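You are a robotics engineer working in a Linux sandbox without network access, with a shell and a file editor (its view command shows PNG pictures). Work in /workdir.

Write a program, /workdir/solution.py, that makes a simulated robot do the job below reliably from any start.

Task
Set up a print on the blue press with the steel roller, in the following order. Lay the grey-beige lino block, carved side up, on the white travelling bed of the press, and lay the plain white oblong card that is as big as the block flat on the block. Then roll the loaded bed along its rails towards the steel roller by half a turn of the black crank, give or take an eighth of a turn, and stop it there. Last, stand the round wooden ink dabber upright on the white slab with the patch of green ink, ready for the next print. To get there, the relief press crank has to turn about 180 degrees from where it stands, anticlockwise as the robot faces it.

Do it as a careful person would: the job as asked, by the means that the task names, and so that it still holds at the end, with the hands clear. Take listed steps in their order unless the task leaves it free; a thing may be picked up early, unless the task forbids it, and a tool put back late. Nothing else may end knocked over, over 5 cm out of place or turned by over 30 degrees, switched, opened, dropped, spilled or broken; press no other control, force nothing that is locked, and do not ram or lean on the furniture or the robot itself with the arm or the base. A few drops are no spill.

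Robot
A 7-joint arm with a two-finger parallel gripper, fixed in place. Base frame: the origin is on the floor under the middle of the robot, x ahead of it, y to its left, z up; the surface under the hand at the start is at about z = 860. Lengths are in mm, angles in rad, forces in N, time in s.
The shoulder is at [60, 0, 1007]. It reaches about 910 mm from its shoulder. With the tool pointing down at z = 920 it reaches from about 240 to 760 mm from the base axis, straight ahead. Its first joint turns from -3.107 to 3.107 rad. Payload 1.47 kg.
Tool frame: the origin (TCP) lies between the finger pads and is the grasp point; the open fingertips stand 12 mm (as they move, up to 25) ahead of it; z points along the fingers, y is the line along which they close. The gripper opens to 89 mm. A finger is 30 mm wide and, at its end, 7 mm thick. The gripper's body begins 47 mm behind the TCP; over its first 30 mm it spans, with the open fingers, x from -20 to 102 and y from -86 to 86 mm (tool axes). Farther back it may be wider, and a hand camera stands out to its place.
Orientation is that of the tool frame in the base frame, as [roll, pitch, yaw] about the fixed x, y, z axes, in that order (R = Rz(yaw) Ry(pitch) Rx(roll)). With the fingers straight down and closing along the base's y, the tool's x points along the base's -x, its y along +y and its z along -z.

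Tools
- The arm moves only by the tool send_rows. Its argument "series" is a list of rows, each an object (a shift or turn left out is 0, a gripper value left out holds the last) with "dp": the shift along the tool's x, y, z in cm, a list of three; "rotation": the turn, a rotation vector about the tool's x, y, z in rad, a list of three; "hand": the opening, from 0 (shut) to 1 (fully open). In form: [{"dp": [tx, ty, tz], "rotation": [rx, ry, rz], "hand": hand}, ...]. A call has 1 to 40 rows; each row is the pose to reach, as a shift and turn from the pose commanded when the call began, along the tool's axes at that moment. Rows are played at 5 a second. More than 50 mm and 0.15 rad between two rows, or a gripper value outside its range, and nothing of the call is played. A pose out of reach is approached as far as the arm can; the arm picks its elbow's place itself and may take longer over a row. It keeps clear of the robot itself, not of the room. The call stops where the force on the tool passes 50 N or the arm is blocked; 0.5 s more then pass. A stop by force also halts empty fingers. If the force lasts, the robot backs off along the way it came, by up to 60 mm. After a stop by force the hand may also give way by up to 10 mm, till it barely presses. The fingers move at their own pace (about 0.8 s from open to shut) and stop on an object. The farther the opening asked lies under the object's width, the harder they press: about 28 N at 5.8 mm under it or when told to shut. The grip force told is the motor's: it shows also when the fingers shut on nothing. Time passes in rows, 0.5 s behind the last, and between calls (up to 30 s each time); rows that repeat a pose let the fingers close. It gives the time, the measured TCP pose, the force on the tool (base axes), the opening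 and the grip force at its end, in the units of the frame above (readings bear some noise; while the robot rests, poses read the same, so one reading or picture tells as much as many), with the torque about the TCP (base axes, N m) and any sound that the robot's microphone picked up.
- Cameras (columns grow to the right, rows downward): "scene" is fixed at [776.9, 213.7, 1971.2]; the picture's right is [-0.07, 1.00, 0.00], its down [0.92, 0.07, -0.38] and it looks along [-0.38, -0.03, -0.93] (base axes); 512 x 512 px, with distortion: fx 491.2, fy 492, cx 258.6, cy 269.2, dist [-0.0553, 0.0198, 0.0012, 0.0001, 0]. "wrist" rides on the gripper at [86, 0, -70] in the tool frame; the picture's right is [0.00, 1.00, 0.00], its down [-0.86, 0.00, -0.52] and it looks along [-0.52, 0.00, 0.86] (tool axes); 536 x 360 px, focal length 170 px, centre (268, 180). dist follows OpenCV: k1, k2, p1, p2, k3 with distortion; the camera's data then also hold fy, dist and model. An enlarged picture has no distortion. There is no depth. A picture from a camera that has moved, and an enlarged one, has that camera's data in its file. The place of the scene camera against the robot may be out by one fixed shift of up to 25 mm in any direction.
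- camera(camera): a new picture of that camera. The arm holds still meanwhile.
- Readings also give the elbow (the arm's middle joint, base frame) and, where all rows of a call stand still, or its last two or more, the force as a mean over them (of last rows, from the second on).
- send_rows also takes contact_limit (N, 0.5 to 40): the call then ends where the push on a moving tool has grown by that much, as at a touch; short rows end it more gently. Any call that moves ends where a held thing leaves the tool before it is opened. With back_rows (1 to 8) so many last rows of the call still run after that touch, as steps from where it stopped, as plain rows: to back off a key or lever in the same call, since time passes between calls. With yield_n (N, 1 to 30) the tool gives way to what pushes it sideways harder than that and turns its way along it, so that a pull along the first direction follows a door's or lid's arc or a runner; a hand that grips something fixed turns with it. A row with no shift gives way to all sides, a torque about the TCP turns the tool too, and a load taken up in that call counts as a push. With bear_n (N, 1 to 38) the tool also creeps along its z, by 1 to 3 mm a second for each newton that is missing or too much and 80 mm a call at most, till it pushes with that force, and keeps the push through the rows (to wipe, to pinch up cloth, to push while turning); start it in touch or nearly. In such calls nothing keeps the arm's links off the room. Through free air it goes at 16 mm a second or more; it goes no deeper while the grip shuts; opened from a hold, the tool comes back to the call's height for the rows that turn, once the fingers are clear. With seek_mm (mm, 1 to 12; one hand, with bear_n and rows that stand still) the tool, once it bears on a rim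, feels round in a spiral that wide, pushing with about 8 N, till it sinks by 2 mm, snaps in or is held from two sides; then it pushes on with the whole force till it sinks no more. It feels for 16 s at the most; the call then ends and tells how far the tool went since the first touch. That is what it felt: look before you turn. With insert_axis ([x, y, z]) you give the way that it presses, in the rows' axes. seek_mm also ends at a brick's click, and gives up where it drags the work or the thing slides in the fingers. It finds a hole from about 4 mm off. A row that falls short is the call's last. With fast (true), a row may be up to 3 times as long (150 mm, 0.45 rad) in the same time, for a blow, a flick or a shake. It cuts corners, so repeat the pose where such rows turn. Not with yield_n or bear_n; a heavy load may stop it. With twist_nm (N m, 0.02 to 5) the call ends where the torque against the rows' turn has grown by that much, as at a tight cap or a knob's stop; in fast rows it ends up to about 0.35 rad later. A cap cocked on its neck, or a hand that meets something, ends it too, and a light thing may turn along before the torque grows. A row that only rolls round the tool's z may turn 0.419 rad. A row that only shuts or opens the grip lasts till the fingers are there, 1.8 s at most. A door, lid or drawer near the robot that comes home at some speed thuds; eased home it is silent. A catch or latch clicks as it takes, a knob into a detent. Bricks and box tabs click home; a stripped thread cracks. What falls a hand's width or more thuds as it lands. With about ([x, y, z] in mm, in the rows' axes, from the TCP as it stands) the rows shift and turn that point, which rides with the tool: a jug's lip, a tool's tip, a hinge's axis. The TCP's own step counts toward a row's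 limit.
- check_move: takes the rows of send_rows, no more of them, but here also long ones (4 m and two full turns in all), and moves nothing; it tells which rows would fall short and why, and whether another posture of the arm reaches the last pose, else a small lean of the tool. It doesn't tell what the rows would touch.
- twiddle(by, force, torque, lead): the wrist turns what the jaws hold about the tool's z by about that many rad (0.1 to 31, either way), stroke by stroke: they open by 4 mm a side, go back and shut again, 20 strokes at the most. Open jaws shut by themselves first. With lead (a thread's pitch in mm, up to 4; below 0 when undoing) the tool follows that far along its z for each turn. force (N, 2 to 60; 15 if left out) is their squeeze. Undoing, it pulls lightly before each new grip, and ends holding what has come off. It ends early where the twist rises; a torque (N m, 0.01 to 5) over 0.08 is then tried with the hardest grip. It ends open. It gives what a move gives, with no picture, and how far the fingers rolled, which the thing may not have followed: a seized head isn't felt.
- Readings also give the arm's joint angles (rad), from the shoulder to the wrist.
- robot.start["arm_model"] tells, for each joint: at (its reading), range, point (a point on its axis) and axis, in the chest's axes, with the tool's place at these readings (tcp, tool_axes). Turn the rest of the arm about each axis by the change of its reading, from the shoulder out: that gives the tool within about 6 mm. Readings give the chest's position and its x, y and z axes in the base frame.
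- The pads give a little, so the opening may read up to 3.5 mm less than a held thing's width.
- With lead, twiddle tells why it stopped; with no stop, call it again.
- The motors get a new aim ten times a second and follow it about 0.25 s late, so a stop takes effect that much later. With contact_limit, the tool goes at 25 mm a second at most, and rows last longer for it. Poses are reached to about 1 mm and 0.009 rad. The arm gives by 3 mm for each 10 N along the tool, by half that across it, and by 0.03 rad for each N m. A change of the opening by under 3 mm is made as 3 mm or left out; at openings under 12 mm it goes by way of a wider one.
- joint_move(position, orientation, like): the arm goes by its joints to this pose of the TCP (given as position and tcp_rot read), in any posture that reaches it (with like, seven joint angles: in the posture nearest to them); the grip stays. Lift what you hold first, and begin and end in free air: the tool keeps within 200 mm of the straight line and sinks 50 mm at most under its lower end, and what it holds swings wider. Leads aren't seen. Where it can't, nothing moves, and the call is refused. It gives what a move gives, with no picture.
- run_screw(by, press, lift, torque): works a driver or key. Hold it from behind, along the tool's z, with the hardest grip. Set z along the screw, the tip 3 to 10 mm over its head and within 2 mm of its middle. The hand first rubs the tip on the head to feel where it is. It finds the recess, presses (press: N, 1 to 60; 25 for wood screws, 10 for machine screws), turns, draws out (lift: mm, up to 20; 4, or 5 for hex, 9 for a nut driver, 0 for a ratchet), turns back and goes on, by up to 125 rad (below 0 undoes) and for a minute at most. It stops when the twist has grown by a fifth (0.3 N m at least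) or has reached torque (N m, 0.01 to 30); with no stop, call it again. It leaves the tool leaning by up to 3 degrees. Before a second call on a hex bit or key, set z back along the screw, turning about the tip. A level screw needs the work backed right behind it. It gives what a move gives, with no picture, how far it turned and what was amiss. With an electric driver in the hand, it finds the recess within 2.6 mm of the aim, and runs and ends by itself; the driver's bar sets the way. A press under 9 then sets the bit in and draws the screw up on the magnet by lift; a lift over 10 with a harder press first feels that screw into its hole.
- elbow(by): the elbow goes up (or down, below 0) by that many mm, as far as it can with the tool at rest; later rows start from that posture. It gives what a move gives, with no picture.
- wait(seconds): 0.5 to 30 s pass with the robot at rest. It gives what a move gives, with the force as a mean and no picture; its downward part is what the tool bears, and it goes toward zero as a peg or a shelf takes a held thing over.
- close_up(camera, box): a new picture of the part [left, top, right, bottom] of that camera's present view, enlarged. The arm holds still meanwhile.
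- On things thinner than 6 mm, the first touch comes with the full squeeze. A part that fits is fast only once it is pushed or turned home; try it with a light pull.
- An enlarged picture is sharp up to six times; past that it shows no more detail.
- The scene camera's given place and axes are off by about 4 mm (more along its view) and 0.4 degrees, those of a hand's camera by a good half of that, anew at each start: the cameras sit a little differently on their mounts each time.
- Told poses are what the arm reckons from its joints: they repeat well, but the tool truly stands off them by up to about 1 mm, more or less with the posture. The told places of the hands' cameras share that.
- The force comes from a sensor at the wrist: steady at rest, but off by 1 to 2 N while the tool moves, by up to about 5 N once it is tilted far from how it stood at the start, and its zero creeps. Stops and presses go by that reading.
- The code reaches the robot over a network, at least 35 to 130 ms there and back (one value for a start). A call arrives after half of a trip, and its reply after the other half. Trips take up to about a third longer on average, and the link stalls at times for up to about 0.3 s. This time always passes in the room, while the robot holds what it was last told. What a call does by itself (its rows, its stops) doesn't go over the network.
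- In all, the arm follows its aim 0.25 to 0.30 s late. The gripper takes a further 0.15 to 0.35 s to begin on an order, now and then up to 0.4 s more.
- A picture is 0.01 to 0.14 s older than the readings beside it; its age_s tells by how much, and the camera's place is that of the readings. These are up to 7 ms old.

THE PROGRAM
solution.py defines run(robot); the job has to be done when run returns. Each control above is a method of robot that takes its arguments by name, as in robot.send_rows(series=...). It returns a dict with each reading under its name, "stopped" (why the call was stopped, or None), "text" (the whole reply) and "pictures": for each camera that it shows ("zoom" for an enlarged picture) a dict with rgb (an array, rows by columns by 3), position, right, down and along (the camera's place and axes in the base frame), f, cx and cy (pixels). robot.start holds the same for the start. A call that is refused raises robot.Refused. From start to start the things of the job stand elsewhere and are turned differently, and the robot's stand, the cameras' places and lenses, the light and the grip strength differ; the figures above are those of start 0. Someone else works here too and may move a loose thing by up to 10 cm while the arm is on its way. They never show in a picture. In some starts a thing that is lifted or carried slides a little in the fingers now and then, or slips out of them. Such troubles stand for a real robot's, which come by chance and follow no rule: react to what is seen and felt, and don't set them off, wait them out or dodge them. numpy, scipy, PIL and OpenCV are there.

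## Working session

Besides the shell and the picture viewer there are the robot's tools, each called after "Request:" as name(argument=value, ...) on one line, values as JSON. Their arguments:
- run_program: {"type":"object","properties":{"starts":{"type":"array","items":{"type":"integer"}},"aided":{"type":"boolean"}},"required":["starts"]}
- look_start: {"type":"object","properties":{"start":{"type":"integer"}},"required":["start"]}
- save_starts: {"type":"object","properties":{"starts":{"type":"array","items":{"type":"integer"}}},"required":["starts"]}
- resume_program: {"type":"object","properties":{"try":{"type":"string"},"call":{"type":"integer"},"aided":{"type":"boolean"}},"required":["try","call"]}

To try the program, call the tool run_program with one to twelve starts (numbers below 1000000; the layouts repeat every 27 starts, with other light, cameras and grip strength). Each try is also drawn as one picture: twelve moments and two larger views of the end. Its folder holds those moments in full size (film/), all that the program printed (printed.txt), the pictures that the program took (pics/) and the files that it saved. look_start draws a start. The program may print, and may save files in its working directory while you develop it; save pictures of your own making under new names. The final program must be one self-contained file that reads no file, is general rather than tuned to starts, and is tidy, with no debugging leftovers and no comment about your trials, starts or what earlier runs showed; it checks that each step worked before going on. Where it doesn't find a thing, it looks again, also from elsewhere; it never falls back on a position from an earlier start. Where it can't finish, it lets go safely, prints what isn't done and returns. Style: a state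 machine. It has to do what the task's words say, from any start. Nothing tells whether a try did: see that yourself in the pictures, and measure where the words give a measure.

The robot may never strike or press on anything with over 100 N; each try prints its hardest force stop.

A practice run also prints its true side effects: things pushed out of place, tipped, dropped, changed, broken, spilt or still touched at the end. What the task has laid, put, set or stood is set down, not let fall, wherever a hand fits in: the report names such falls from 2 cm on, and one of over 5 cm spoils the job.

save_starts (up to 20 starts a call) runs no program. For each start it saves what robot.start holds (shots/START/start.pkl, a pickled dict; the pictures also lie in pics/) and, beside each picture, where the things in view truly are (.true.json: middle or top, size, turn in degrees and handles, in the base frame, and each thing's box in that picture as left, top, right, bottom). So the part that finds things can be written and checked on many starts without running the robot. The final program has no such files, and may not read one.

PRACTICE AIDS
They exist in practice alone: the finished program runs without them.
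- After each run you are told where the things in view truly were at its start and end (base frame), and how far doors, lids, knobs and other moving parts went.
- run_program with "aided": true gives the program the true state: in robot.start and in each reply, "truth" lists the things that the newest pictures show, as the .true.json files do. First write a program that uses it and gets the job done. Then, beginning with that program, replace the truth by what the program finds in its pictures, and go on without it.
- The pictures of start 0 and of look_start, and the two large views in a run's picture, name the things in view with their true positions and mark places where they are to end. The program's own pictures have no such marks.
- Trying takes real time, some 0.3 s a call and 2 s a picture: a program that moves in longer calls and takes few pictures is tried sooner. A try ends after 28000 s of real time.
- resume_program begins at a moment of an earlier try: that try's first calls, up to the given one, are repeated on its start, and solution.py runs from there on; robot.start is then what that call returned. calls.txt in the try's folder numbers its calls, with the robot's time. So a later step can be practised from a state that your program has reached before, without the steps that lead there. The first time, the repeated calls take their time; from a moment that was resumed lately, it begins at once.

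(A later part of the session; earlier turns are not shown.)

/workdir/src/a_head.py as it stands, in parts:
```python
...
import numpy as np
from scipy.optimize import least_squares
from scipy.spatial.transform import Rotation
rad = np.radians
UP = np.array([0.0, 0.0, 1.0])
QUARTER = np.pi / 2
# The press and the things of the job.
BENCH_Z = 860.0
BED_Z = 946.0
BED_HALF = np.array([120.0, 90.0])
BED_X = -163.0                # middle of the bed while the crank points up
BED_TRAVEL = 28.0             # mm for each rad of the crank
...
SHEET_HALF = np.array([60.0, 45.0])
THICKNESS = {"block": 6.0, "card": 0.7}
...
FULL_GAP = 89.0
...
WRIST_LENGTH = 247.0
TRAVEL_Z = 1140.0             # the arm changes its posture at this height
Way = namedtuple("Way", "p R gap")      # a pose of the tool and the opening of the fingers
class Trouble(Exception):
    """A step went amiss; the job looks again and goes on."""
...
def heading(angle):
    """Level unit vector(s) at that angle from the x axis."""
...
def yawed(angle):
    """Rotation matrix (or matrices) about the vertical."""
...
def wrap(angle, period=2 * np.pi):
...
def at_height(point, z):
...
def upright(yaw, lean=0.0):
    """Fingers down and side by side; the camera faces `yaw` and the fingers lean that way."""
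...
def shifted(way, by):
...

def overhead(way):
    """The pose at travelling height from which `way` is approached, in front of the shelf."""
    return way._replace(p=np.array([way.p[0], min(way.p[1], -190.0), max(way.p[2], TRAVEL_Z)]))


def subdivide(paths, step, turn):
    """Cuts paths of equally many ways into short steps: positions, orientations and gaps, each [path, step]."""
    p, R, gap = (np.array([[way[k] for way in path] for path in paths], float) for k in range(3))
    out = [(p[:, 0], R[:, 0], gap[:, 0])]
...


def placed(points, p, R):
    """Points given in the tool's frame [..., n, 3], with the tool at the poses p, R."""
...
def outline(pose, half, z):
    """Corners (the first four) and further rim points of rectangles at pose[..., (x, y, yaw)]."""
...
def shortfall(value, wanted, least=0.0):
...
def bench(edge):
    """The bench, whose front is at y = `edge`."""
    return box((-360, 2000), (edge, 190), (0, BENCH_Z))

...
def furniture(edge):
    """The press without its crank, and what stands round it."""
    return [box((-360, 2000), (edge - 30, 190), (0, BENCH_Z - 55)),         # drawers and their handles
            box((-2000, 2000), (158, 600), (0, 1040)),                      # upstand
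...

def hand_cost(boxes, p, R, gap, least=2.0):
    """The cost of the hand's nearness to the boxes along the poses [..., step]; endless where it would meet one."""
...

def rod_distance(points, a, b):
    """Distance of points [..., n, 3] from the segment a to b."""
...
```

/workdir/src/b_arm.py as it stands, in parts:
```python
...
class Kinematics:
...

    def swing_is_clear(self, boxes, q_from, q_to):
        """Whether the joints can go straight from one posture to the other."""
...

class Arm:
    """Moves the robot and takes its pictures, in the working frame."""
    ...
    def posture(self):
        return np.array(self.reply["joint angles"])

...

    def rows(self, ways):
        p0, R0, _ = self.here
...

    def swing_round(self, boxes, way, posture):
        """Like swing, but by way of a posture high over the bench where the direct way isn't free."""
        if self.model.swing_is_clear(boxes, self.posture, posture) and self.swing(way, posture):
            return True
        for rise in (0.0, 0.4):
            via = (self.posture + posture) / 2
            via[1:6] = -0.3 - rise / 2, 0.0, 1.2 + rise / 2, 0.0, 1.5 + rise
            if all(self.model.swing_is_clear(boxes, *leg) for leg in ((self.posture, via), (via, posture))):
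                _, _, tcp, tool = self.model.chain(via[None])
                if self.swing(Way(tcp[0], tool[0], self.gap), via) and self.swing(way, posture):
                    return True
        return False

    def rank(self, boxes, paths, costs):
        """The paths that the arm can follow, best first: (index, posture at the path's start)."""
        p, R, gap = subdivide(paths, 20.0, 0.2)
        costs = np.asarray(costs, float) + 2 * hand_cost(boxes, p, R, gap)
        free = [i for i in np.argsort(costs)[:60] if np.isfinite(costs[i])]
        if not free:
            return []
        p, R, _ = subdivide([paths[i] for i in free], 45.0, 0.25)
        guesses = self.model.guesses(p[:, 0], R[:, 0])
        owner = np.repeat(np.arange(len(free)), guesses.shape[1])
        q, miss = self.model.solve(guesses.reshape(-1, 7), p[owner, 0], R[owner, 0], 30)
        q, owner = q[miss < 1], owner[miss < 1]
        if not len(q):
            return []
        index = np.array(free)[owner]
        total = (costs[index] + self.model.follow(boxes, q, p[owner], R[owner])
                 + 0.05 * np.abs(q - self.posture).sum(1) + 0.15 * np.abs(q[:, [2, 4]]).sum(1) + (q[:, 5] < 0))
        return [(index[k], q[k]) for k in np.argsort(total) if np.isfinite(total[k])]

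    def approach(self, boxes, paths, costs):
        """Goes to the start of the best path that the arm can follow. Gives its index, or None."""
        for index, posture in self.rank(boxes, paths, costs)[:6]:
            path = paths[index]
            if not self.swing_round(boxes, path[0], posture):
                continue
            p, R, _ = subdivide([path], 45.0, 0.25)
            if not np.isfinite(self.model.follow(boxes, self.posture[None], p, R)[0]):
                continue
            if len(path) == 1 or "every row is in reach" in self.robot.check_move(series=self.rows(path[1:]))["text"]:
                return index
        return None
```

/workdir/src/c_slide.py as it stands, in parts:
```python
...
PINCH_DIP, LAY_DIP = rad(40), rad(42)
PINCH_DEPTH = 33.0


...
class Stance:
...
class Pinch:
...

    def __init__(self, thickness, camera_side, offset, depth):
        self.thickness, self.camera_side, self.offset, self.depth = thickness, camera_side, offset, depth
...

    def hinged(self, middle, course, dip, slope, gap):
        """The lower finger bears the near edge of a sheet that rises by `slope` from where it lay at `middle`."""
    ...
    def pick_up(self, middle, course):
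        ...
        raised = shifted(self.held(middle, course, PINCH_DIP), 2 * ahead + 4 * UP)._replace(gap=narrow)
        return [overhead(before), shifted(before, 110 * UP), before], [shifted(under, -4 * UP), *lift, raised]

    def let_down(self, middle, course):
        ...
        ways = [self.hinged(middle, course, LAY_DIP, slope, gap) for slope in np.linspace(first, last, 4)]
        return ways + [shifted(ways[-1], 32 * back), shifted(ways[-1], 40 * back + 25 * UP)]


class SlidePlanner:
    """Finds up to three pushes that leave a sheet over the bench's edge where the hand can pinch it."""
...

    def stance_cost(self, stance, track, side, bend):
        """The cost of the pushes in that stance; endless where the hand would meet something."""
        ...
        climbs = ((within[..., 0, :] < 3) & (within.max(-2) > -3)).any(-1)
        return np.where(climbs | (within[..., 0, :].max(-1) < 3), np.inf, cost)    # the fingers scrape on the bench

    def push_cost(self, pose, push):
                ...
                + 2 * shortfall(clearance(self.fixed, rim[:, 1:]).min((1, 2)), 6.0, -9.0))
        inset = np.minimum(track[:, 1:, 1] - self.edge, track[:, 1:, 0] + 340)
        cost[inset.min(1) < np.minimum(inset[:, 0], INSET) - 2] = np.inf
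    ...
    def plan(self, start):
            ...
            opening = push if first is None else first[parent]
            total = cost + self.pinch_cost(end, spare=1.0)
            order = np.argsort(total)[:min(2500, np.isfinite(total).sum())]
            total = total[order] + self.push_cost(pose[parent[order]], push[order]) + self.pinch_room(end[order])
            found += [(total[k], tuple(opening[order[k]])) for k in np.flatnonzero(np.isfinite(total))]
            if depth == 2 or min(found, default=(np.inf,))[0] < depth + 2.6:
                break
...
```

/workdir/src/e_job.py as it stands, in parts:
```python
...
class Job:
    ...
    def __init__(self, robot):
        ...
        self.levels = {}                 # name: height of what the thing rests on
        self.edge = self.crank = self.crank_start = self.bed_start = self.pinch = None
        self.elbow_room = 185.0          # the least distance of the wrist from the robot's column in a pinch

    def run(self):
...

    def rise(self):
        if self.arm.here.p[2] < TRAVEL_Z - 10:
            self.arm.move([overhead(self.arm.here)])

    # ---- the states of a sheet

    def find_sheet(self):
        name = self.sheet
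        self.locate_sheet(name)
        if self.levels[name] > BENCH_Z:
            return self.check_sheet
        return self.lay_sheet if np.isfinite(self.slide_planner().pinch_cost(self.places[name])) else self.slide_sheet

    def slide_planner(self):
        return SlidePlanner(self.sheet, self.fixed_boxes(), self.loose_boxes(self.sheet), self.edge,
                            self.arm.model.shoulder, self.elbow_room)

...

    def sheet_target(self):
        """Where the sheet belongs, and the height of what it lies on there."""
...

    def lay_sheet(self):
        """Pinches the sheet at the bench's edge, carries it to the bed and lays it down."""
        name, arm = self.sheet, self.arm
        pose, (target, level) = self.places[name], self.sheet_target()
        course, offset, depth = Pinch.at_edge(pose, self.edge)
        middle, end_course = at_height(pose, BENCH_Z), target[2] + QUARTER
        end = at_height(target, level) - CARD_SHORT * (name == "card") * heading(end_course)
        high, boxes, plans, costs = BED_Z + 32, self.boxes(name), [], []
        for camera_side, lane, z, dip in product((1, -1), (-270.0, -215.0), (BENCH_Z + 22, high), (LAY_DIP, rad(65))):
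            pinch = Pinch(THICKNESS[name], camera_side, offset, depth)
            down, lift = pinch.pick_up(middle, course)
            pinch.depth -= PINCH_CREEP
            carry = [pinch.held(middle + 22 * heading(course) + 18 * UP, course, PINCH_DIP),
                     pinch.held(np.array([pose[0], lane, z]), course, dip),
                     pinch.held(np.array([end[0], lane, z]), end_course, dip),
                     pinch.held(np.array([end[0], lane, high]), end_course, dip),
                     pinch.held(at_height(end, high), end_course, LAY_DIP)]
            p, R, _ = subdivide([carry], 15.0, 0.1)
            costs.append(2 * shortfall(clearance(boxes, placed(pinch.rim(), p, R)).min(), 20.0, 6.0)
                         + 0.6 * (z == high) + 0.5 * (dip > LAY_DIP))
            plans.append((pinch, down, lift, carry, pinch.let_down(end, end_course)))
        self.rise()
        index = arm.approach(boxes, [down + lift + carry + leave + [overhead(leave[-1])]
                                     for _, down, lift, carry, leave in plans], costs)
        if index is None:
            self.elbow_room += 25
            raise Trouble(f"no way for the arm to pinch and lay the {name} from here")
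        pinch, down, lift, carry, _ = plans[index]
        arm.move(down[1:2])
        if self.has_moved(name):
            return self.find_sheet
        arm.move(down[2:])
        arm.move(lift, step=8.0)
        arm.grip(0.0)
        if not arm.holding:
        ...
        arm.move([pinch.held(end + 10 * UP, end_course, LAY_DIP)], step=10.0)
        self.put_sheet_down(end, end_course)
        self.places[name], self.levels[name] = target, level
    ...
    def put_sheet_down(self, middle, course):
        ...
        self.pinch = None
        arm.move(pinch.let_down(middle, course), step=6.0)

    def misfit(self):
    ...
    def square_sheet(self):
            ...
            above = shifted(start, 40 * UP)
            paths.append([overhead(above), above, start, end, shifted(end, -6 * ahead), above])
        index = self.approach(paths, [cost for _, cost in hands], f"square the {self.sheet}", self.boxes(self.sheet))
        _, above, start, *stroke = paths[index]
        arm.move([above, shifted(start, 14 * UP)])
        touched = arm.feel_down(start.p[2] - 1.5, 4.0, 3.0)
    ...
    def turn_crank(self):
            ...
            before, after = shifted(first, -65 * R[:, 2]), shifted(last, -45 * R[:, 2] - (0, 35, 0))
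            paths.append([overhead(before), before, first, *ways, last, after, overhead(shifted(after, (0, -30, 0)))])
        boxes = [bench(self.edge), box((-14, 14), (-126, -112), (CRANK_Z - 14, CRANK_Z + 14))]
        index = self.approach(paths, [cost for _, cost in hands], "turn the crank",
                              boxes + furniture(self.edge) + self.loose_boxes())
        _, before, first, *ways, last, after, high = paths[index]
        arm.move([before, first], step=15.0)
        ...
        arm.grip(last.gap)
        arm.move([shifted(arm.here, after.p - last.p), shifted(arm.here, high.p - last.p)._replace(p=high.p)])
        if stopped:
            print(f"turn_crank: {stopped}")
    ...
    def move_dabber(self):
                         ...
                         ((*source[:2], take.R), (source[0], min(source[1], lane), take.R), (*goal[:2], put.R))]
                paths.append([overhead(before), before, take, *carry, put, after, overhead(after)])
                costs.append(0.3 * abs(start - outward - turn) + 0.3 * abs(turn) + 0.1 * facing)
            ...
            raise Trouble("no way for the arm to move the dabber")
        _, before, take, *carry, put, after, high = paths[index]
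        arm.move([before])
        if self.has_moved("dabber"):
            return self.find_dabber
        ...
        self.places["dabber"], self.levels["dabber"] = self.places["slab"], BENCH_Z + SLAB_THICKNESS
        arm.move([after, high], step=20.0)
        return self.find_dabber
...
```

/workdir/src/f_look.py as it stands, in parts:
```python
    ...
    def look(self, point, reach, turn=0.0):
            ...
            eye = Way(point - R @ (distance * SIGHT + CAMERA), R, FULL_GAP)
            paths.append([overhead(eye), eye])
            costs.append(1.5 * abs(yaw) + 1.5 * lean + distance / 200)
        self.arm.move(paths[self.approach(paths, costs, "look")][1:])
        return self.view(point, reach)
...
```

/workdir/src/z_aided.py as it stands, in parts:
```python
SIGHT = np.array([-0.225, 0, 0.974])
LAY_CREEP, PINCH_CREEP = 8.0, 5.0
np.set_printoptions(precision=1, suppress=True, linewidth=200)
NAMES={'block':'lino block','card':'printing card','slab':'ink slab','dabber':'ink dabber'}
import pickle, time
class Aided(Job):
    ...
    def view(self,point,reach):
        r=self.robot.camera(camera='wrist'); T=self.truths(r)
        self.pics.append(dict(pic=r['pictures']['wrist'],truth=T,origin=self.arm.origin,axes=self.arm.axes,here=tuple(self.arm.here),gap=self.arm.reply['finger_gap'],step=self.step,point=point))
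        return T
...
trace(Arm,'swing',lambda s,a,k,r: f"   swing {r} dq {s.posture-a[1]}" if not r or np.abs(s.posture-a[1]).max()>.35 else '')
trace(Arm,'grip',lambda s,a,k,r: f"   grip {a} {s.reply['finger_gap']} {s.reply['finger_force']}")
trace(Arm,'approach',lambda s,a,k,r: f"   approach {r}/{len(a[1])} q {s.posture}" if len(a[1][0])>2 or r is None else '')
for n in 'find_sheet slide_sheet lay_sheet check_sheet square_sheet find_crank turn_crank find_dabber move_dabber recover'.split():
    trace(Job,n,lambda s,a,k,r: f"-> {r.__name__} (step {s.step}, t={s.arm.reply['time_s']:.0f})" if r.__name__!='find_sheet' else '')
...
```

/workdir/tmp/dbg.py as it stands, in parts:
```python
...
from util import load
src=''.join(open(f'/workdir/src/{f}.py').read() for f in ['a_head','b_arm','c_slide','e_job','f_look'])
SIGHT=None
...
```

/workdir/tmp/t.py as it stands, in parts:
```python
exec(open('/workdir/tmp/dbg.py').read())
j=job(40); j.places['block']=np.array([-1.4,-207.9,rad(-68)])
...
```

```bash
cd /workdir; cp -r src tmp/src_v1; python - <<'EOF'
import re
def sub(f,a,b,n=1):
    s=open(f).read(); assert s.count(a)>=1,(f,a); open(f,'w').write(s.replace(a,b) if n==0 else s.replace(a,b,n))
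def between(f,a,b,new):
    s=open(f).read(); i=s.index(a); k=s.index(b,i) if b else len(s); open(f,'w').write(s[:i]+new+s[k:])
A,B,C,E='src/a_head.py','src/b_arm.py','src/c_slide.py','src/e_job.py'
sub(A,"from scipy.optimize","from scipy.interpolate import RegularGridInterpolator\nfrom scipy.optimize")
sub(A,"BENCH_Z = 860.0\n","BENCH_Z, BENCH_LEFT = 860.0, -360.0\n")
sub(A,"box((-360, 2000), (edge, 190)","box((BENCH_LEFT, 2000), (edge, 190)")
sub(A,"box((-360, 2000), (edge - 30, 190), (0, BENCH_Z - 55)),         #","box((BENCH_LEFT, 2000), (edge - 30, 190), (0, BENCH_Z - 55)),   #")
between(A,"def overhead(way):","def subdivide",'''def overhead(way):
    """The pose from which `way` is approached: at travelling height, in front of the shelf, nearly upright."""
    axis, excess = np.cross(UP, way.R[:, 2]), max(np.arccos(np.clip(-way.R[2, 2], -1, 1)) - rad(25), 0.0)
    R = Rotation.from_rotvec(excess * axis / max(np.linalg.norm(axis), 1e-6)).as_matrix() @ way.R
    return Way(np.array([way.p[0], np.clip(way.p[1], -340.0, -190.0), max(way.p[2], TRAVEL_Z)]), R, way.gap)


''')
between(A,"def hand_cost(","def rod_distance",'''def hand_room(boxes, p, R, gap):
    """The distance of the hand, at each of the poses, from the nearest box."""
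    centres, radii = hand_spheres(gap)
    return (clearance(boxes, placed(centres, p, R)) - radii).min(-1)


def hand_cost(boxes, p, R, gap, least=2.0):
    """The cost of the hand's nearness to the boxes along the poses [..., step]; endless where it would meet one."""
    centres, radii = hand_spheres(gap)
    points = placed(centres, p, R).astype(np.float32)
    return sum(shortfall((clearance([one], points) - radii).min((-1, -2)), 18.0, least) for one in boxes)


''')
between(B,"    def swing_is_clear","class Arm:",'''    def swings_are_clear(self, boxes, q_from, q_to):
        """Whether the joints can go straight between the postures [n, 7], without straying or coming too near."""
        q = np.linspace(*np.broadcast_arrays(q_from, q_to), 24)
        _, _, tcp, tool = self.chain(q.reshape(-1, 7))
        room = np.minimum(self.room_to_move(boxes, q.reshape(-1, 7)), hand_room(boxes, tcp, tool, FULL_GAP) - 15)
        room, tcp = room.reshape(len(q), -1), tcp.reshape(len(q), -1, 3).swapaxes(0, 1)
        stray = rod_distance(tcp, tcp[:, 0], tcp[:, -1] + 1e-3).max(1)
        sink = np.minimum(tcp[:, 0, 2], tcp[:, -1, 2]) - tcp[..., 2].min(1)
        return (room.min(0) > np.minimum(np.minimum(room[0], room[-1]) - 5, 0)) & (stray < 170) & (sink < 40)


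''')
between(B,"    def swing_round","    def approach(",'''    def swing_round(self, boxes, way, posture):
        """Like swing, but by way of a further posture where the direct way isn't free."""
        model = self.model
        if model.swings_are_clear(boxes, self.posture[None], posture)[0] and self.swing(way, posture):
            return True
        scatter = np.random.default_rng(0).normal(size=(300, 7)) * (0.5, 0.5, 0.3, 0.5, 0.5, 0.5, 0.6)
        vias = np.clip((self.posture + posture) / 2 + scatter, model.low + 0.2, model.high - 0.2)
        room = model.room_to_move(boxes, vias)
        clear = model.swings_are_clear(boxes, self.posture, vias) & model.swings_are_clear(boxes, vias, posture)
        _, _, tcp, tool = model.chain(vias)
        clear &= (room > 20) & (hand_room(boxes, tcp, tool, FULL_GAP) > 50) & (tcp[:, 1] < -150)
        for k in sorted(np.flatnonzero(clear), key=lambda k: np.abs(scatter[k]).sum() - min(room[k], 100) / 40)[:3]:
            if self.swing(Way(tcp[k], tool[k], self.gap), vias[k]):
                return model.swings_are_clear(boxes, self.posture[None], posture)[0] and self.swing(way, posture)
        return False

    def rank(self, boxes, paths, costs, most=60):
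        """The ways in which the arm can follow the paths, best first: (cost, index of the path, first posture)."""
        p, R, gap = subdivide(paths, 20.0, 0.2)
        costs = np.asarray(costs, float) + 2 * hand_cost(boxes, p, R, gap)
        free = [i for i in np.argsort(costs)[:most] if np.isfinite(costs[i])]
        if not free:
            return []
        p, R, _ = subdivide([paths[i] for i in free], 45.0, 0.25)
        guesses = self.model.guesses(p[:, 0], R[:, 0])
        owner = np.repeat(np.arange(len(free)), guesses.shape[1])
        q, miss = self.model.solve(guesses.reshape(-1, 7), p[owner, 0], R[owner, 0], 30)
        q, owner = q[miss < 1], owner[miss < 1]
        if not len(q):
            return []
        index = np.array(free)[owner]
        total = (costs[index] + self.model.follow(boxes, q, p[owner], R[owner])
                 + 0.05 * np.abs(q - self.posture).sum(1) + 0.15 * np.abs(q[:, [2, 4]]).sum(1) + (q[:, 5] < 0))
        return [(total[k], index[k], q[k]) for k in np.argsort(total) if np.isfinite(total[k])]

''')
sub(B,"for index, posture in self.rank(boxes, paths, costs)[:6]:","for _, index, posture in self.rank(boxes, paths, costs)[:8]:")

sub(C,"PINCH_DEPTH = 33.0\n","PINCH_DEPTH, PINCH_CREEP = 33.0, 5.0     # the sheet ends this much less deep in the fingers as they shut\n")
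between(C,"    def __init__(self, thickness, camera_side, offset, depth):","    def hinged(",'''    def __init__(self, name, camera_side, offset, depth):
        self.thickness, self.camera_side, self.offset, self.depth = THICKNESS[name], camera_side, offset, depth

    @staticmethod
    def at_edge(pose, edge, camera_side):
        """For sheets over the bench's edge: the hand's course, its offset to the left, and the depth it gets."""
        skew = wrap(pose[..., 2], np.pi)
        least = 12.0 if camera_side < 0 else -25.0      # on the right, the camera must miss the press's side frame
        offset = np.clip(25 * skew / rad(15), least, 25.0)
        overhang = (SHEET_HALF[1] - (pose[..., 1] - edge) / np.cos(skew)
                    + offset * np.tan(skew) - 16 * np.abs(np.tan(skew)))
        return skew + QUARTER, offset, np.minimum((overhang - 3) / np.cos(PINCH_DIP), PINCH_DEPTH)

    @staticmethod
    def is_possible(pose, edge, camera_side, spare=0.0):
        """Whether enough of the sheet stands over the edge; `spare` (0 to 1) leaves room for a push's error."""
        course, _, depth = Pinch.at_edge(pose, edge, camera_side)
        return ((depth >= 27 + 4 * spare) & (pose[..., 1] - edge >= 2 + 11 * spare)
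                & (np.abs(course - QUARTER) <= rad(43 - 7 * spare)))

''')
between(C,"class SlidePlanner:","    def stance_cost(",'''class Transfer:
    """The ways that take a sheet from `pose` at the bench's edge to `end`, where the hand's course is `end_course`.

    It is carried along the lane y = `lane`, with its far edge at the height z and tilted by `dip`."""

    def __init__(self, name, pose, edge, end, end_course, camera_side, lane, z, dip):
        course, offset, depth = Pinch.at_edge(pose, edge, camera_side)
        middle, high = at_height(pose, BENCH_Z), BED_Z + 32
        self.pinch = pinch = Pinch(name, camera_side, offset, depth)
        self.down, self.lift = pinch.pick_up(middle, course)
        pinch.depth -= PINCH_CREEP
        self.carry = [pinch.held(middle + 22 * heading(course) + 18 * UP, course, PINCH_DIP),
                      pinch.held(np.array([pose[0], lane, z]), course, dip),
                      pinch.held(np.array([end[0], lane, z]), end_course, dip),
                      pinch.held(np.array([end[0], lane, high]), end_course, dip),
                      pinch.held(at_height(end, high), end_course, LAY_DIP)]
        self.path = self.down + self.lift + self.carry + pinch.let_down(end, end_course)

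    def sheet_room(self, boxes):
        """How near the carried sheet comes to the boxes."""
        p, R, _ = subdivide([self.carry], 15.0, 0.1)
        return clearance(boxes, placed(self.pinch.rim(), p, R)).min()


class EdgeChart:
    """How awkward it is for the arm to take a sheet to the bed from each place and skew at the bench's edge."""

    def __init__(self, arm, boxes, edge, end):
        xs, skews = np.arange(-300.0, 340.0, 30.0), rad([-36, -18, 0, 18, 36])
        paths = [Transfer("block", np.array([x, edge + INSET, skew]), edge, end, QUARTER, side,
                          -250.0, BENCH_Z + 22, rad(55)).path for side, x, skew in product((1, -1), xs, skews)]
        costs = np.full(len(paths), np.inf)
        for cost, index, _ in arm.rank(boxes, paths, np.zeros(len(paths)), most=None)[::-1]:
            costs[index] = cost
        costs = np.minimum(0.6 * np.where(np.isfinite(costs), costs - min(costs.min(), 100), np.inf), 8.0)
        self.tables = {side: RegularGridInterpolator((xs, skews), table, bounds_error=False, fill_value=np.inf)
                       for side, table in zip((1, -1), costs.reshape(2, len(xs), len(skews)))}
        self.failures = []           # poses from which the arm found no way after all

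    def cost(self, pose, camera_side):
        place = np.column_stack([pose[:, 0], wrap(pose[:, 2], np.pi)])
        cost = self.tables[camera_side](place) + 0.5 * (place[:, 1] / rad(40)) ** 2
        for x, _, yaw in self.failures:
            cost += 12 * np.exp(-(((place - (x, wrap(yaw, np.pi))) / (35, rad(15))) ** 2).sum(1))
        return cost


class SlidePlanner:
    """Finds up to three pushes that leave a sheet over the bench's edge where the hand can pinch it."""

    def __init__(self, name, fixed, loose, edge, chart):
        self.name, self.edge, self.chart = name, edge, chart
        self.fixed, self.loose, self.boxes = fixed, loose, fixed + loose + [bench(edge)]

    def pinch_cost(self, pose, mind_the_hand):
        """How awkward the pinch is at the poses [n, 3]; endless where there is none."""
        best = np.full(len(pose), np.inf)
        for camera_side in (1, -1):
            fit = Pinch.is_possible(pose, self.edge, camera_side, spare=1.0)
            cost = self.chart.cost(pose[fit], camera_side)
            if mind_the_hand:
                course, offset, _ = Pinch.at_edge(pose[fit], self.edge, camera_side)
                way = Pinch(self.name, camera_side, 0.0, PINCH_DEPTH).held(BENCH_Z * UP, 0.0, PINCH_DIP)
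                p = pose[fit] * (1, 1, 0) + yawed(course) @ way.p + offset[:, None] * heading(course + QUARTER)
                cost += hand_cost(self.boxes, p[:, None], (yawed(course) @ way.R)[:, None], 20.0, 4.0)
            best[fit] = np.minimum(best[fit], cost)
        return best

''')
sub(C,'''        return np.where(climbs | (within[..., 0, :].max(-1) < 3), np.inf, cost)    # the fingers scrape on the bench
''','''        off_bench = (within[..., 0, :].max(-1) < 3) | (toes[..., 0].min((-1, -2)) < BENCH_LEFT + 5)
        return np.where(climbs | off_bench, np.inf, cost)
''')
sub(C,"track[:, 1:, 0] + 340)","track[:, 1:, 0] - BENCH_LEFT - 30)")
sub(C,'''            total = cost + self.pinch_cost(end, spare=1.0)
''','''            total = cost + self.pinch_cost(end, mind_the_hand=False)
''')
sub(C,"total = total[order] + self.push_cost(pose[parent[order]], push[order]) + self.pinch_room(end[order])",
 "total = (cost[order] + self.push_cost(pose[parent[order]], push[order])\n                     + self.pinch_cost(end[order], mind_the_hand=True))")
sub(C,"< depth + 2.6:","< depth + 2.9:")
sub(C,'''        return ways + [shifted(ways[-1], 32 * back), shifted(ways[-1], 40 * back + 25 * UP)]
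''','''        clear = shifted(ways[-1], 55 * back + 45 * UP)
        return ways + [shifted(ways[-1], 32 * back), shifted(ways[-1], 40 * back + 25 * UP), clear, overhead(clear)]
''')
sub(C,'''        return [overhead(before), shifted(before, 110 * UP), before], [''','''        return [overhead(before), shifted(before, 100 * UP), before], [''')

sub(E,"        self.edge = self.crank = self.crank_start = self.bed_start = self.pinch = None\n        self.elbow_room = 185.0          # the least distance of the wrist from the robot's column in a pinch\n",
 "        self.edge = self.chart = self.crank = self.crank_start = self.bed_start = self.pinch = None\n")
between(E,"    def rise(self):","    # ---- the states of a sheet",'''    def rise(self):
        """Takes the hand up to travelling height by the roomiest way."""
        here = self.arm.here
        if here.p[2] > TRAVEL_Z - 30:
            return
        paths = []
        for back, front, up in product((0.0, 40.0), (0.0, 60.0, 130.0), (12.0, 70.0)):
            first = shifted(here, 12 * UP - back * here.R[:, 2])
            second = shifted(first, (0, -min(front, max(first.p[1] + 340, 0)), 0))
            paths.append([here, first, second, shifted(second, up * UP), overhead(second)])
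        p, R, gap = subdivide(paths, 15.0, 0.15)
        crowding = (np.maximum(25 - hand_room(self.boxes(), p, R, gap), 0) ** 2).sum(1)
        detour = np.linalg.norm(np.diff(p, axis=1), axis=2).sum(1)
        self.arm.move(paths[np.argmin(crowding + detour)][1:], slack=30.0)

''')
between(E,"        return self.lay_sheet if np.isfinite","    def sheet_target(",'''        over_edge = any(Pinch.is_possible(self.places[name], self.edge, side) for side in (1, -1))
        return self.lay_sheet if over_edge else self.slide_sheet

    def push_paths(self, planner, push):
        """The hand's paths for a push, in every stance and with several ways in and out, and their costs."""
        side, bend, length = push
        track, paths, costs = push_track(self.places[planner.name], side, bend, length, 9), [], []
        for stance in STANCES:
            cost = planner.stance_cost(stance, track, side, bend)
            stroke = [Way(p, R, stance.gap) for p, R in zip(*stance.poses(planner.name, track, side, bend))]
            off = shifted(stroke[-1], 3 * UP - 5 * heading(track[-1, 2] + side * QUARTER))
            first, midway, last = (shifted(way, 12 * UP) for way in (stroke[0], stroke[5], off))
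            from_above = [[way, way, shifted(way, 15 * UP - 35 * way.R[:, 2])] for way in (first, last)]
            from_front = [[way, way, shifted(way, (0, min(-310 - way.p[1], 0), 0))] for way in (first, last)]
            ways_in = (from_above[0], from_front[0], [first, midway, from_front[1][2]])
            for (k, way_in), (m, way_out) in product(enumerate(ways_in), enumerate((from_above[1], from_front[1]))):
                paths.append([overhead(way_in[2]), *way_in[::-1], *stroke, off, *way_out, overhead(way_out[2])])
                costs.append(cost + 0.1 * (k + m))
        return paths, costs

    def slide_sheet(self):
        """Makes the first push of a plan that brings the sheet over the bench's edge."""
        name, arm = self.sheet, self.arm
        self.rise()
        self.chart = self.chart or EdgeChart(arm, [bench(self.edge)] + self.fixed_boxes(), self.edge,
                                             np.array([self.bed_start + BLOCK_SHIFT, 0.0, BED_Z]))
        planner = SlidePlanner(name, self.fixed_boxes(), self.loose_boxes(name), self.edge, self.chart)
        for push in planner.plan(self.places[name])[:25]:
            paths, costs = self.push_paths(planner, push)
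            index = arm.approach(self.boxes(name), paths, costs)
            if index is not None:
                break
        else:
            raise Trouble(f"no push brings the {name} to the edge")
        way_in, stroke, way_out = paths[index][:4], paths[index][4:-5], paths[index][-5:]
        arm.move(way_in[1:])
        free_force = arm.reply["ft_force"][2]
        landed = arm.feel_down(stroke[0].p[2], 5.0, 3.0) and arm.here.p[2] < stroke[0].p[2] + 3.5
        if self.has_moved(name) or not landed:
            arm.move(way_in[::-1])
            return self.find_sheet
        arm.scrape(stroke, free_force)
        self.places[name] = slid(self.places[name], *push)
        arm.move(way_out)
        return self.find_sheet

''')
between(E,"    def lay_sheet(self):","        self.put_sheet_down(end, end_course)",'''    def lay_sheet(self):
        """Pinches the sheet at the bench's edge, carries it to the bed and lays it down."""
        name, arm = self.sheet, self.arm
        pose, (target, level), boxes = self.places[name], self.sheet_target(), self.boxes(name)
        end_course = target[2] + QUARTER
        end = at_height(target, level) - CARD_SHORT * (name == "card") * heading(end_course)
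        transfers, costs = [], []
        for side, lane, rise, dip in product((1, -1), (-270.0, -215.0), (22.0, 118.0), (LAY_DIP, rad(65))):
            if Pinch.is_possible(pose, self.edge, side):
                transfers.append(Transfer(name, pose, self.edge, end, end_course, side, lane, BENCH_Z + rise, dip))
                costs.append(2 * shortfall(transfers[-1].sheet_room(boxes), 20.0, 6.0)
                             + rise / 100 + 0.5 * (dip > LAY_DIP))
        self.rise()
        index = arm.approach(boxes, [transfer.path for transfer in transfers], costs)
        if index is None:
            if self.chart:
                self.chart.failures.append(pose)
            return self.slide_sheet
        pinch, down, lift, carry = (getattr(transfers[index], part) for part in ("pinch", "down", "lift", "carry"))
        arm.move(down[1:])
        if self.has_moved(name):
            arm.move(down[::-1])
            return self.find_sheet
        arm.move(lift, step=8.0)
        arm.grip(0.0)
        if not arm.holding:
            arm.move(lift[-3::-1], step=10.0)
            arm.move(down[::-1])
            return self.find_sheet
        self.pinch = pinch
        del self.places[name]
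        arm.move(carry, step=25.0)
        arm.move([pinch.held(end + 10 * UP, end_course, LAY_DIP)], step=10.0)
''')
sub(E,"        arm.move(pinch.let_down(middle, course), step=6.0)\n","        ways = pinch.let_down(middle, course)\n        arm.move(ways[:-2], step=6.0)\n        arm.move(ways[-2:])\n")
sub(E,"        arm.move([shifted(arm.here, after.p - last.p), shifted(arm.here, high.p - last.p)._replace(p=high.p)])\n",
      "        arm.move([shifted(arm.here, after.p - last.p), shifted(arm.here, clear.p - last.p)], slack=25.0)\n")
sub(E,"            paths.append([overhead(before), before, first, *ways, last, after, overhead(shifted(after, (0, -30, 0)))])\n",
      "            clear = shifted(after, (0, -30, 60))\n            paths.append([overhead(before), before, first, *ways, last, after, clear, overhead(clear)])\n")
sub(E,"_, before, first, *ways, last, after, high = paths[index]","_, before, first, *ways, last, after, clear, _ = paths[index]")
sub('src/f_look.py',"paths.append([overhead(eye), eye])","paths.append([eye if eye.p[2] > TRAVEL_Z - 30 else overhead(eye), eye])")
sub('src/z_aided.py',"LAY_CREEP, PINCH_CREEP = 8.0, 5.0\n","")
EOF
cat > tmp/sim.py <<'EOF'
# offline kinematic rehearsal of the whole job
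import sys,time,io,contextlib; sys.path.insert(0,'/workdir/tmp')
from util import load
import os
FILES=[f for f in ['a_head','b_arm','c_slide','d_vision','e_job','f_look'] if os.path.exists(f'/workdir/src/{f}.py')]
exec(''.join(open(f'/workdir/src/{f}.py').read() for f in FILES))
SIGHT = np.array([-0.225, 0, 0.974])
np.set_printoptions(precision=2,suppress=True,linewidth=200)
class R0:
    class Refused(Exception): pass
    def check_move(self,series): return {'text':'every row is in reach'}
    def camera(self,camera): return None
class FakeArm(Arm):
    def setq(self,q):
        _,_,p,R=self.model.chain(q[None]); self.reply=dict(self.reply); self.reply.update({'joint angles':list(q),'position':self.axes@p[0]+self.origin,'tcp_rot':Rotation.from_matrix(self.axes@R[0]).as_euler('xyz'),'finger_force':20,'finger_gap':5 if self.gap==0 and self.gripped else self.gap})
    gripped=False; minroom=99; swings=0
    def try_move(self,ways,**k):
        p,R,g=subdivide([[self.here,*ways]],30.,.15); q=self.posture[None]
        hr=hand_room(self.job.fixed_boxes()[:13]+[bench(-380)],p,R,g).min()
        if hr<-1: self.job.notes.append(f'hand{hr:.0f}@{sys._getframe(2).f_code.co_name}')
        for i in range(p.shape[1]):
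            q,m=self.model.solve(q,p[:,i],R[:,i],6)
            if m[0]>3: self.setq(q[0]); return 'fell short in '+sys._getframe(2).f_code.co_name
        self.gap=ways[-1].gap
        if self.gap>0: self.gripped=False
        self.setq(q[0])
    def grip(self,gap): self.gap=gap; self.gripped=gap==0; self.setq(self.posture)
    def feel_down(self,e,b,f): self.move([self.here._replace(p=at_height(self.here.p,e))]); return True
    def swing(self,way,posture): self.swings+=1; self.setq(self.model.solve(posture[None],way.p[None],way.R[None],5)[0][0]); return True
class Fake(Job):
    def __init__(self,i,rng,move):
        s,T,o,F=load(i%27); r=R0(); r.start=s; Job.__init__(self,r); self.arm=FakeArm(r); self.arm.job=self; self.arm.set_frame(o,F); self.notes=[]; self.rng=rng
        def pose(n):
            t=T[n]; c=F.T@(np.array(t['centre'])-o); return np.array([c[0],c[1],rad(t['yaw'])-np.arctan2(F[1,0],F[0,0])])
        for k,n in {'block':'lino block','card':'printing card','slab':'ink slab','dabber':'ink dabber'}.items(): self.places[k]=pose(n); self.levels[k]=BENCH_Z
        self.edge=-380.; self.crank=self.crank_start=0.; self.bed_start=BED_X; self.arm.setq(self.arm.posture)
        if move:
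            n=rng.choice(['block','block','card','dabber'])
            for _ in range(200):
                p=self.places[n]+np.r_[heading(rng.uniform(0,7))[:2]*rng.uniform(30,100),rng.normal()*.2]
                rim=outline(p,SHEET_HALF if n!='dabber' else np.array([23,23.]),861)
                if clearance(self.fixed_boxes()+self.loose_boxes(n),rim).min()>5 and rim[:,1].min()>-385 and rim[:,0].min()>-360: self.places[n]=p; self.notes.append(f'{n}@{p[0]:.0f},{p[1]:.0f},{np.degrees(p[2]):.0f}'); break
    def find_press(self):
        self.look(np.array([-163,0,946.]),200); self.look(np.array([0,-270,860.]),400); return self.find_sheet
    def view(self,*a): pass
    def locate_sheet(self,n):
        self.look(at_height(self.places[n],self.levels[n]),150)
        if self.visits[self.step,'slide_sheet'] and self.levels[n]==BENCH_Z: self.places[n]=self.places[n]+self.rng.normal(size=3)*(3,2,.02)
        if self.levels[n]>BENCH_Z and not self.visits[self.step,'square_sheet'] and n=='card': self.places[n]=self.places[n]+np.r_[heading(self.rng.integers(4)*QUARTER)[:2]*7,0]
        elif self.levels[n]>BENCH_Z: self.places[n]=self.sheet_target()[0]
    def has_moved(self,n): return False
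    def locate_crank(self):
        self.look(np.array([-100,-60,946.]),250)
        if self.visits[2,'turn_crank']: self.crank=np.pi
        return self.crank*BED_TRAVEL
    def locate_dabber(self):
        self.look(at_height(self.places['slab'],868),150); self.look(at_height(self.places['dabber'],880),150)
def one(a):
    i,seed=a; t=time.time(); j=Fake(i,np.random.default_rng(seed*100+i),seed>0); b=io.StringIO()
    with contextlib.redirect_stdout(b): j.run()
    v=j.visits; txt=[l[:70] for l in dict.fromkeys(b.getvalue().split('\n')) if l and not l.startswith('Done')]
    return f"{i:2d} {'ok ' if j.step==4 else 'BAD'} slides {v[0,'slide_sheet']},{v[1,'slide_sheet']} lays {v[0,'lay_sheet']},{v[1,'lay_sheet']} sw {j.arm.swings} {time.time()-t:.0f}s {' '.join(dict.fromkeys(j.notes))} {txt or ''}"
if __name__=='__main__':
    from multiprocessing import Pool
    seed=int(sys.argv[1]); L=[int(x) for x in sys.argv[2:]] or range(27)
    with Pool(2) as P:
        for r in P.imap(one,[(i,seed) for i in L]): print(r,flush=True)
EOF
export OMP_NUM_THREADS=1 OPENBLAS_NUM_THREADS=1; time python tmp/sim.py 0
```

```text
 0 ok  slides 1,2 lays 1,1 sw 24 8s  
 1 ok  slides 1,1 lays 1,1 sw 22 7s  
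 2 ok  slides 1,1 lays 1,1 sw 22 8s  
 3 BAD slides 2,1 lays 1,1 sw 32 13s  ['move_dabber: no way for the arm to move the dabber', 'Not finished (too many tries): the dabber does not stand on the slab.']
 4 ok  slides 1,1 lays 1,1 sw 22 8s  
 5 ok  slides 2,2 lays 1,1 sw 26 10s  
 6 ok  slides 1,1 lays 1,1 sw 22 9s  
 7 ok  slides 1,1 lays 1,1 sw 22 7s  
 8 BAD slides 1,1 lays 1,1 sw 29 15s  ['move_dabber: no way for the arm to move the dabber', 'Not finished (too many tries): the dabber does not stand on the slab.']
 9 ok  slides 1,1 lays 1,1 sw 22 8s  
10 ok  slides 1,2 lays 1,1 sw 24 8s  
11 ok  slides 1,2 lays 1,1 sw 24 8s  
12 ok  slides 1,2 lays 1,1 sw 24 9s  
13 ok  slides 3,2 lays 1,1 sw 28 13s  
14 ok  slides 1,2 lays 1,1 sw 24 12s  
15 ok  slides 2,2 lays 1,1 sw 26 10s  
16 ok  slides 1,3 lays 1,3 sw 27 10s  
17 ok  slides 2,1 lays 1,1 sw 24 8s  
18 ok  slides 1,4 lays 1,1 sw 32 13s  
19 ok  slides 1,1 lays 1,1 sw 22 7s  
20 ok  slides 1,2 lays 1,2 sw 24 8s  
21 ok  slides 1,1 lays 1,1 sw 22 7s  
22 ok  slides 1,1 lays 1,1 sw 22 9s  
23 ok  slides 1,2 lays 1,1 sw 24 9s  
24 ok  slides 1,1 lays 1,1 sw 23 9s  
25 ok  slides 2,3 lays 1,1 sw 31 11s  
26 ok  slides 3,1 lays 1,1 sw 26 11s  
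real	2m11.886s
user	3m57.378s
sys	0m1.075s
```

```bash
cd /workdir; cat > tmp/t.py <<'EOF'
exec(open('/workdir/tmp/dbg.py').read())
for i in range(27):
    j=job(i); print(i,j.arm.model.shoulder[:2].round(),'dab',j.places['dabber'][:2].round(),'slab',j.places['slab'][:2].round(),end=' | ' if i%2==0 else '\n')
import io,contextlib
for i in (3,8):
    j=job(i); j.step=3; j.crank=np.pi
    for n in ('block','card'): j.places[n]=np.array([-80,0,0.]); j.levels[n]=BED_Z
    why(j); b=io.StringIO()
    with contextlib.redirect_stdout(b):
        try: j.move_dabber()
        except Trouble as e: print(e)
    L=b.getvalue().split('\n'); M=[l for l in L if 'miss' in l]; print(); print(i,len(M)); print('\n'.join(M[::max(1,len(M)//5)]))
    print(Counter(l.split()[3] for l in L if ' box ' in l))
EOF
python tmp/t.py | cut -c1-220
```

```text
0 [-117. -677.] dab [-145. -149.] slab [ 361. -276.] | 1 [-368. -677.] dab [-332. -213.] slab [ 200. -206.]
2 [-318. -728.] dab [-256. -263.] slab [ 343. -317.] | 3 [-360. -610.] dab [-143. -193.] slab [ 324. -177.]
4 [-300. -620.] dab [-224. -156.] slab [ 224. -234.] | 5 [-160. -660.] dab [-311. -146.] slab [ 347. -244.]
6 [-317. -578.] dab [-255. -170.] slab [ 338. -215.] | 7 [-318. -578.] dab [-286. -166.] slab [ 276. -182.]
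8 [-317. -728.] dab [-266. -335.] slab [ 294. -222.] | 9 [-267. -677.] dab [-284. -208.] slab [ 303. -309.]
10 [-218. -677.] dab [-316. -295.] slab [ 250. -211.] | 11 [-368. -677.] dab [-165. -201.] slab [ 230. -327.]
12 [-317. -728.] dab [-112. -204.] slab [ 227. -313.] | 13 [-168. -627.] dab [-307. -286.] slab [ 194. -334.]
14 [ -67. -728.] dab [-244. -329.] slab [ 226. -326.] | 15 [-260. -610.] dab [-154. -175.] slab [ 208. -298.]
16 [-250. -670.] dab [-251. -140.] slab [ 248. -272.] | 17 [-267. -677.] dab [-290. -156.] slab [ 237. -288.]
18 [-210. -560.] dab [-235. -182.] slab [ 343. -260.] | 19 [-368. -727.] dab [-302. -177.] slab [ 217. -211.]
20 [-267. -628.] dab [-337. -140.] slab [ 241. -286.] | 21 [-317. -627.] dab [-332. -105.] slab [ 298. -221.]
22 [-318. -678.] dab [-267. -216.] slab [ 363. -299.] | 23 [-168. -678.] dab [-261. -317.] slab [ 292. -319.]
24 [-317. -578.] dab [-303. -197.] slab [ 274. -200.] | 25 [-260. -560.] dab [-266. -237.] slab [ 238. -291.]
26 [  90. -610.] dab [-313. -176.] slab [ 305. -296.] | 
3 143
  path 0 25 ['miss 102.5@24 mar 0.08j3@17 room 112@19', 'miss 104.7@24 mar 0.10j3@17 room 120@14', 'miss 105.3@24 mar 0.11j3@17 room 112@19']
  path 35 25 ['miss 118.9@24 mar 0.24j3@17 room 98@2', 'miss 120.7@24 mar 0.24j3@17 room 94@2', 'miss 123.9@24 mar 0.20j3@17 room 112@7']
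  path 21 25 ['miss 42.2@24 mar 0.00j6@23 room 101@5', 'miss 43.1@24 mar 0.00j6@18 room 96@5', 'miss 46.2@24 mar 0.00j6@17 room 91@5']
  path 7 26 ['miss 397.9@25 mar 0.00j0@15 room -35@20', 'miss 403.3@25 mar 0.00j0@14 room -33@20', 'miss 44.2@25 mar 0.44j3@24 room 10@4']
  path 35 26 ['miss 52.3@25 mar 0.13j3@25 room 67@2', 'miss 53.5@25 mar 0.13j3@25 room 80@2', 'miss 55.3@25 mar 0.11j3@25 room 47@2']
  path 36 27 ['miss 20.9@26 mar 0.02j6@26 room 79@20', 'miss 37.3@26 mar 0.09j6@26 room 92@20', 'miss 40.3@26 mar 0.11j6@26 room 84@20']
Counter({'12': 13, '5': 12, '14': 4})

8 168
  path 0 27 ['miss 102.0@26 mar 0.24j3@21 room 121@12', 'miss 94.4@26 mar 0.12j3@21 room 143@10', 'miss 97.5@26 mar 0.18j3@21 room 104@2']
  path 33 27 ['miss 109.0@26 mar 0.00j6@23 room 129@13', 'miss 94.4@26 mar 0.00j6@21 room 134@10', 'miss 98.3@26 mar 0.00j6@17 room 47@3']
  path 24 27 ['miss 33.5@26 mar 0.00j6@25 room 71@1', 'miss 39.3@20 mar 0.00j6@19 room 140@1', 'miss 55.2@20 mar 0.00j6@17 room 119@13']
  path 15 28 ['miss 19.0@27 mar 0.56j3@27 room 36@2', 'miss 20.0@27 mar 0.14j0@27 room 156@22', 'miss 20.1@27 mar 0.55j3@27 room 90@2']
  path 6 29 ['miss 144.0@21 mar 0.00j0@20 room -74@1', 'miss 167.6@28 mar 0.00j6@26 room 133@5', 'miss 173.6@28 mar 0.07j6@26 room 84@4']
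  path 39 29 ['miss 12.3@28 mar 0.06j6@28 room 111@0', 'miss 12.3@28 mar 0.06j6@28 room 112@0', 'miss 12.7@28 mar 0.07j6@28 room 129@22']
Counter()
```

```bash
cd /workdir; cat > tmp/ed.py <<'EOF'
def sub(f,a,b,n=1):
    s=open(f).read(); assert s.count(a)>=1,(f,a); open(f,'w').write(s.replace(a,b) if n==0 else s.replace(a,b,n))
def between(f,a,b,new):
    s=open(f).read(); i=s.index(a); k=s.index(b,i) if b else len(s); open(f,'w').write(s[:i]+new+s[k:])
A,B,C,D,E,F,Z=['/workdir/src/'+f+'.py' for f in 'a_head b_arm c_slide d_vision e_job f_look z_aided'.split()]
EOF
python - <<'EOF'
exec(open('/workdir/tmp/ed.py').read())
between(A,"def overhead(way):","def subdivide","")
sub(B,"    def rows(self, ways):",'''    def overhead(self, way):
        """The pose from which `way` is approached: high, nearly upright, in front of the shelf, well in reach."""
        axis, excess = np.cross(UP, way.R[:, 2]), max(np.arccos(np.clip(-way.R[2, 2], -1, 1)) - rad(25), 0.0)
        R = Rotation.from_rotvec(excess * axis / max(np.linalg.norm(axis), 1e-6)).as_matrix() @ way.R
        p = np.array([way.p[0], np.clip(way.p[1], -340.0, -190.0), np.clip(way.p[2], TRAVEL_Z, TRAVEL_Z + 100)])
        reach = p - WRIST_LENGTH * R[:, 2] - self.model.shoulder
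        beyond = np.hypot(*reach[:2]) / np.sqrt(630.0 ** 2 - reach[2] ** 2)
        return Way(p - at_height(reach, 0) * max(1 - 1 / beyond, 0), R, way.gap)

    def rows(self, ways):''')
sub(B,'''        """The ways in which the arm can follow the paths, best first: (cost, index of the path, first posture)."""
''','''        """How the arm can follow the paths from overhead and back, best first: (cost, index, first posture)."""
        paths = [[self.overhead(path[0]), *path, self.overhead(path[-1])] for path in paths]
''')
between(B,"    def approach(",None,'''    def approach(self, boxes, paths, costs):
        """Goes to the start of the best path that the arm can follow. Gives its index, or None."""
        for _, index, posture in self.rank(boxes, paths, costs)[:8]:
            path, above = paths[index], self.overhead(paths[index][0])
            if not self.swing_round(boxes, above, posture):
                continue
            p, R, _ = subdivide([[above, *path]], 45.0, 0.25)
            if (np.isfinite(self.model.follow(boxes, self.posture[None], p, R)[0])
                    and "every row is in reach" in self.robot.check_move(series=self.rows(path))["text"]):
                self.move(path[:1])
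                return index
        return None


''')
sub(C,"return [overhead(before), shifted(before, 100 * UP), before],","return [shifted(before, 100 * UP), before],")
sub(C,'''        clear = shifted(ways[-1], 55 * back + 45 * UP)
        return ways + [shifted(ways[-1], 32 * back), shifted(ways[-1], 40 * back + 25 * UP), clear, overhead(clear)]
''','''        return ways + [shifted(ways[-1], out * back + up * UP) for out, up in ((32, 0), (40, 25), (55, 45))]
''')
sub(E,"        ways = pinch.let_down(middle, course)\n        arm.move(ways[:-2], step=6.0)\n        arm.move(ways[-2:])\n","        arm.move(pinch.let_down(middle, course), step=6.0)\n")
sub(E,"        if here.p[2] > TRAVEL_Z - 30:\n","        if here.p[2] > TRAVEL_Z - 30 and here.p[1] < -180:\n")
sub(E,"shifted(second, up * UP), overhead(second)])","shifted(second, up * UP), self.arm.overhead(second)])")
sub(E,'''        paths = []
        for back, front, up in product''','''        paths = [[here] * 4 + [self.arm.overhead(here)]]
        for back, front, up in product''')
sub(E,"paths.append([overhead(way_in[2]), *way_in[::-1], *stroke, off, *way_out, overhead(way_out[2])])","paths.append([*way_in[::-1], *stroke, off, *way_out])")
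sub(E,"paths[index][:4], paths[index][4:-5], paths[index][-5:]","paths[index][:3], paths[index][3:-4], paths[index][-4:]")
sub(E,"paths.append([overhead(above), above, start, end, shifted(end, -6 * ahead), above])","paths.append([above, start, end, shifted(end, -6 * ahead), above])")
sub(E,"        _, above, start, *stroke = paths[index]\n        arm.move([above, shifted(start, 14 * UP)])","        above, start, *stroke = paths[index]\n        arm.move([shifted(start, 14 * UP)])")
sub(E,"paths.append([overhead(before), before, first, *ways, last, after, clear, overhead(clear)])","paths.append([before, first, *ways, last, after, clear])")
sub(E,"_, before, first, *ways, last, after, clear, _ = paths[index]\n        arm.move([before, first], step=15.0)","_, first, *ways, last, after, clear = paths[index]\n        arm.move([first], step=15.0)")
sub(E,"paths.append([overhead(before), before, take, *carry, put, after, overhead(after)])","paths.append([before, take, *carry, put, after])")
sub(E,"        _, before, take, *carry, put, after, high = paths[index]\n        arm.move([before])\n","        before, take, *carry, put, after = paths[index]\n")
sub(E,"arm.move([after, high], step=20.0)","arm.move([after], step=20.0)")
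sub(F,"paths.append([eye if eye.p[2] > TRAVEL_Z - 30 else overhead(eye), eye])","paths.append([eye])")
sub(F,'self.arm.move(paths[self.approach(paths, costs, "look")][1:])','self.approach(paths, costs, "look")')
EOF
export OMP_NUM_THREADS=1 OPENBLAS_NUM_THREADS=1; time python tmp/sim.py 0 3 8 16 20 26 18; python tmp/sim.py 1 | grep -v 'ok  slides [12],[12] lays 1,1 sw .. [0-9]*s [a-z]*@[-0-9,]* $'
```

```text
 3 ok  slides 2,1 lays 1,1 sw 25 10s  
 8 ok  slides 1,1 lays 1,1 sw 22 9s  
16 ok  slides 1,3 lays 1,3 sw 27 11s  
20 ok  slides 1,2 lays 1,2 sw 24 9s  
26 ok  slides 3,1 lays 1,1 sw 26 10s  
18 ok  slides 1,4 lays 1,1 sw 32 12s  
 2 ok  slides 1,1 lays 1,1 sw 21 8s block@103,-255,81 ['square_sheet: no way for the arm to square the card']
 5 ok  slides 1,2 lays 1,1 sw 24 7s block@85,-250,51 hand-23@let_go hand-13@let_go hand-5@let_go ['find_sheet: fell short in rise', 'recover: fell short in let_go']
10 ok  slides 1,2 lays 1,2 sw 24 9s card@-202,-324,1 
12 ok  slides 2,2 lays 1,1 sw 25 8s block@96,-263,25 ['square_sheet: no way for the arm to square the card']
13 ok  slides 3,2 lays 1,1 sw 28 11s block@-9,-238,-70 
16 ok  slides 1,2 lays 1,2 sw 24 8s block@22,-281,13 
20 ok  slides 1,2 lays 1,2 sw 24 8s block@89,-286,-107 
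26 ok  slides 3,1 lays 1,1 sw 26 9s block@136,-195,24 
real	0m33.273s
user	1m1.214s
sys	0m0.401s
```

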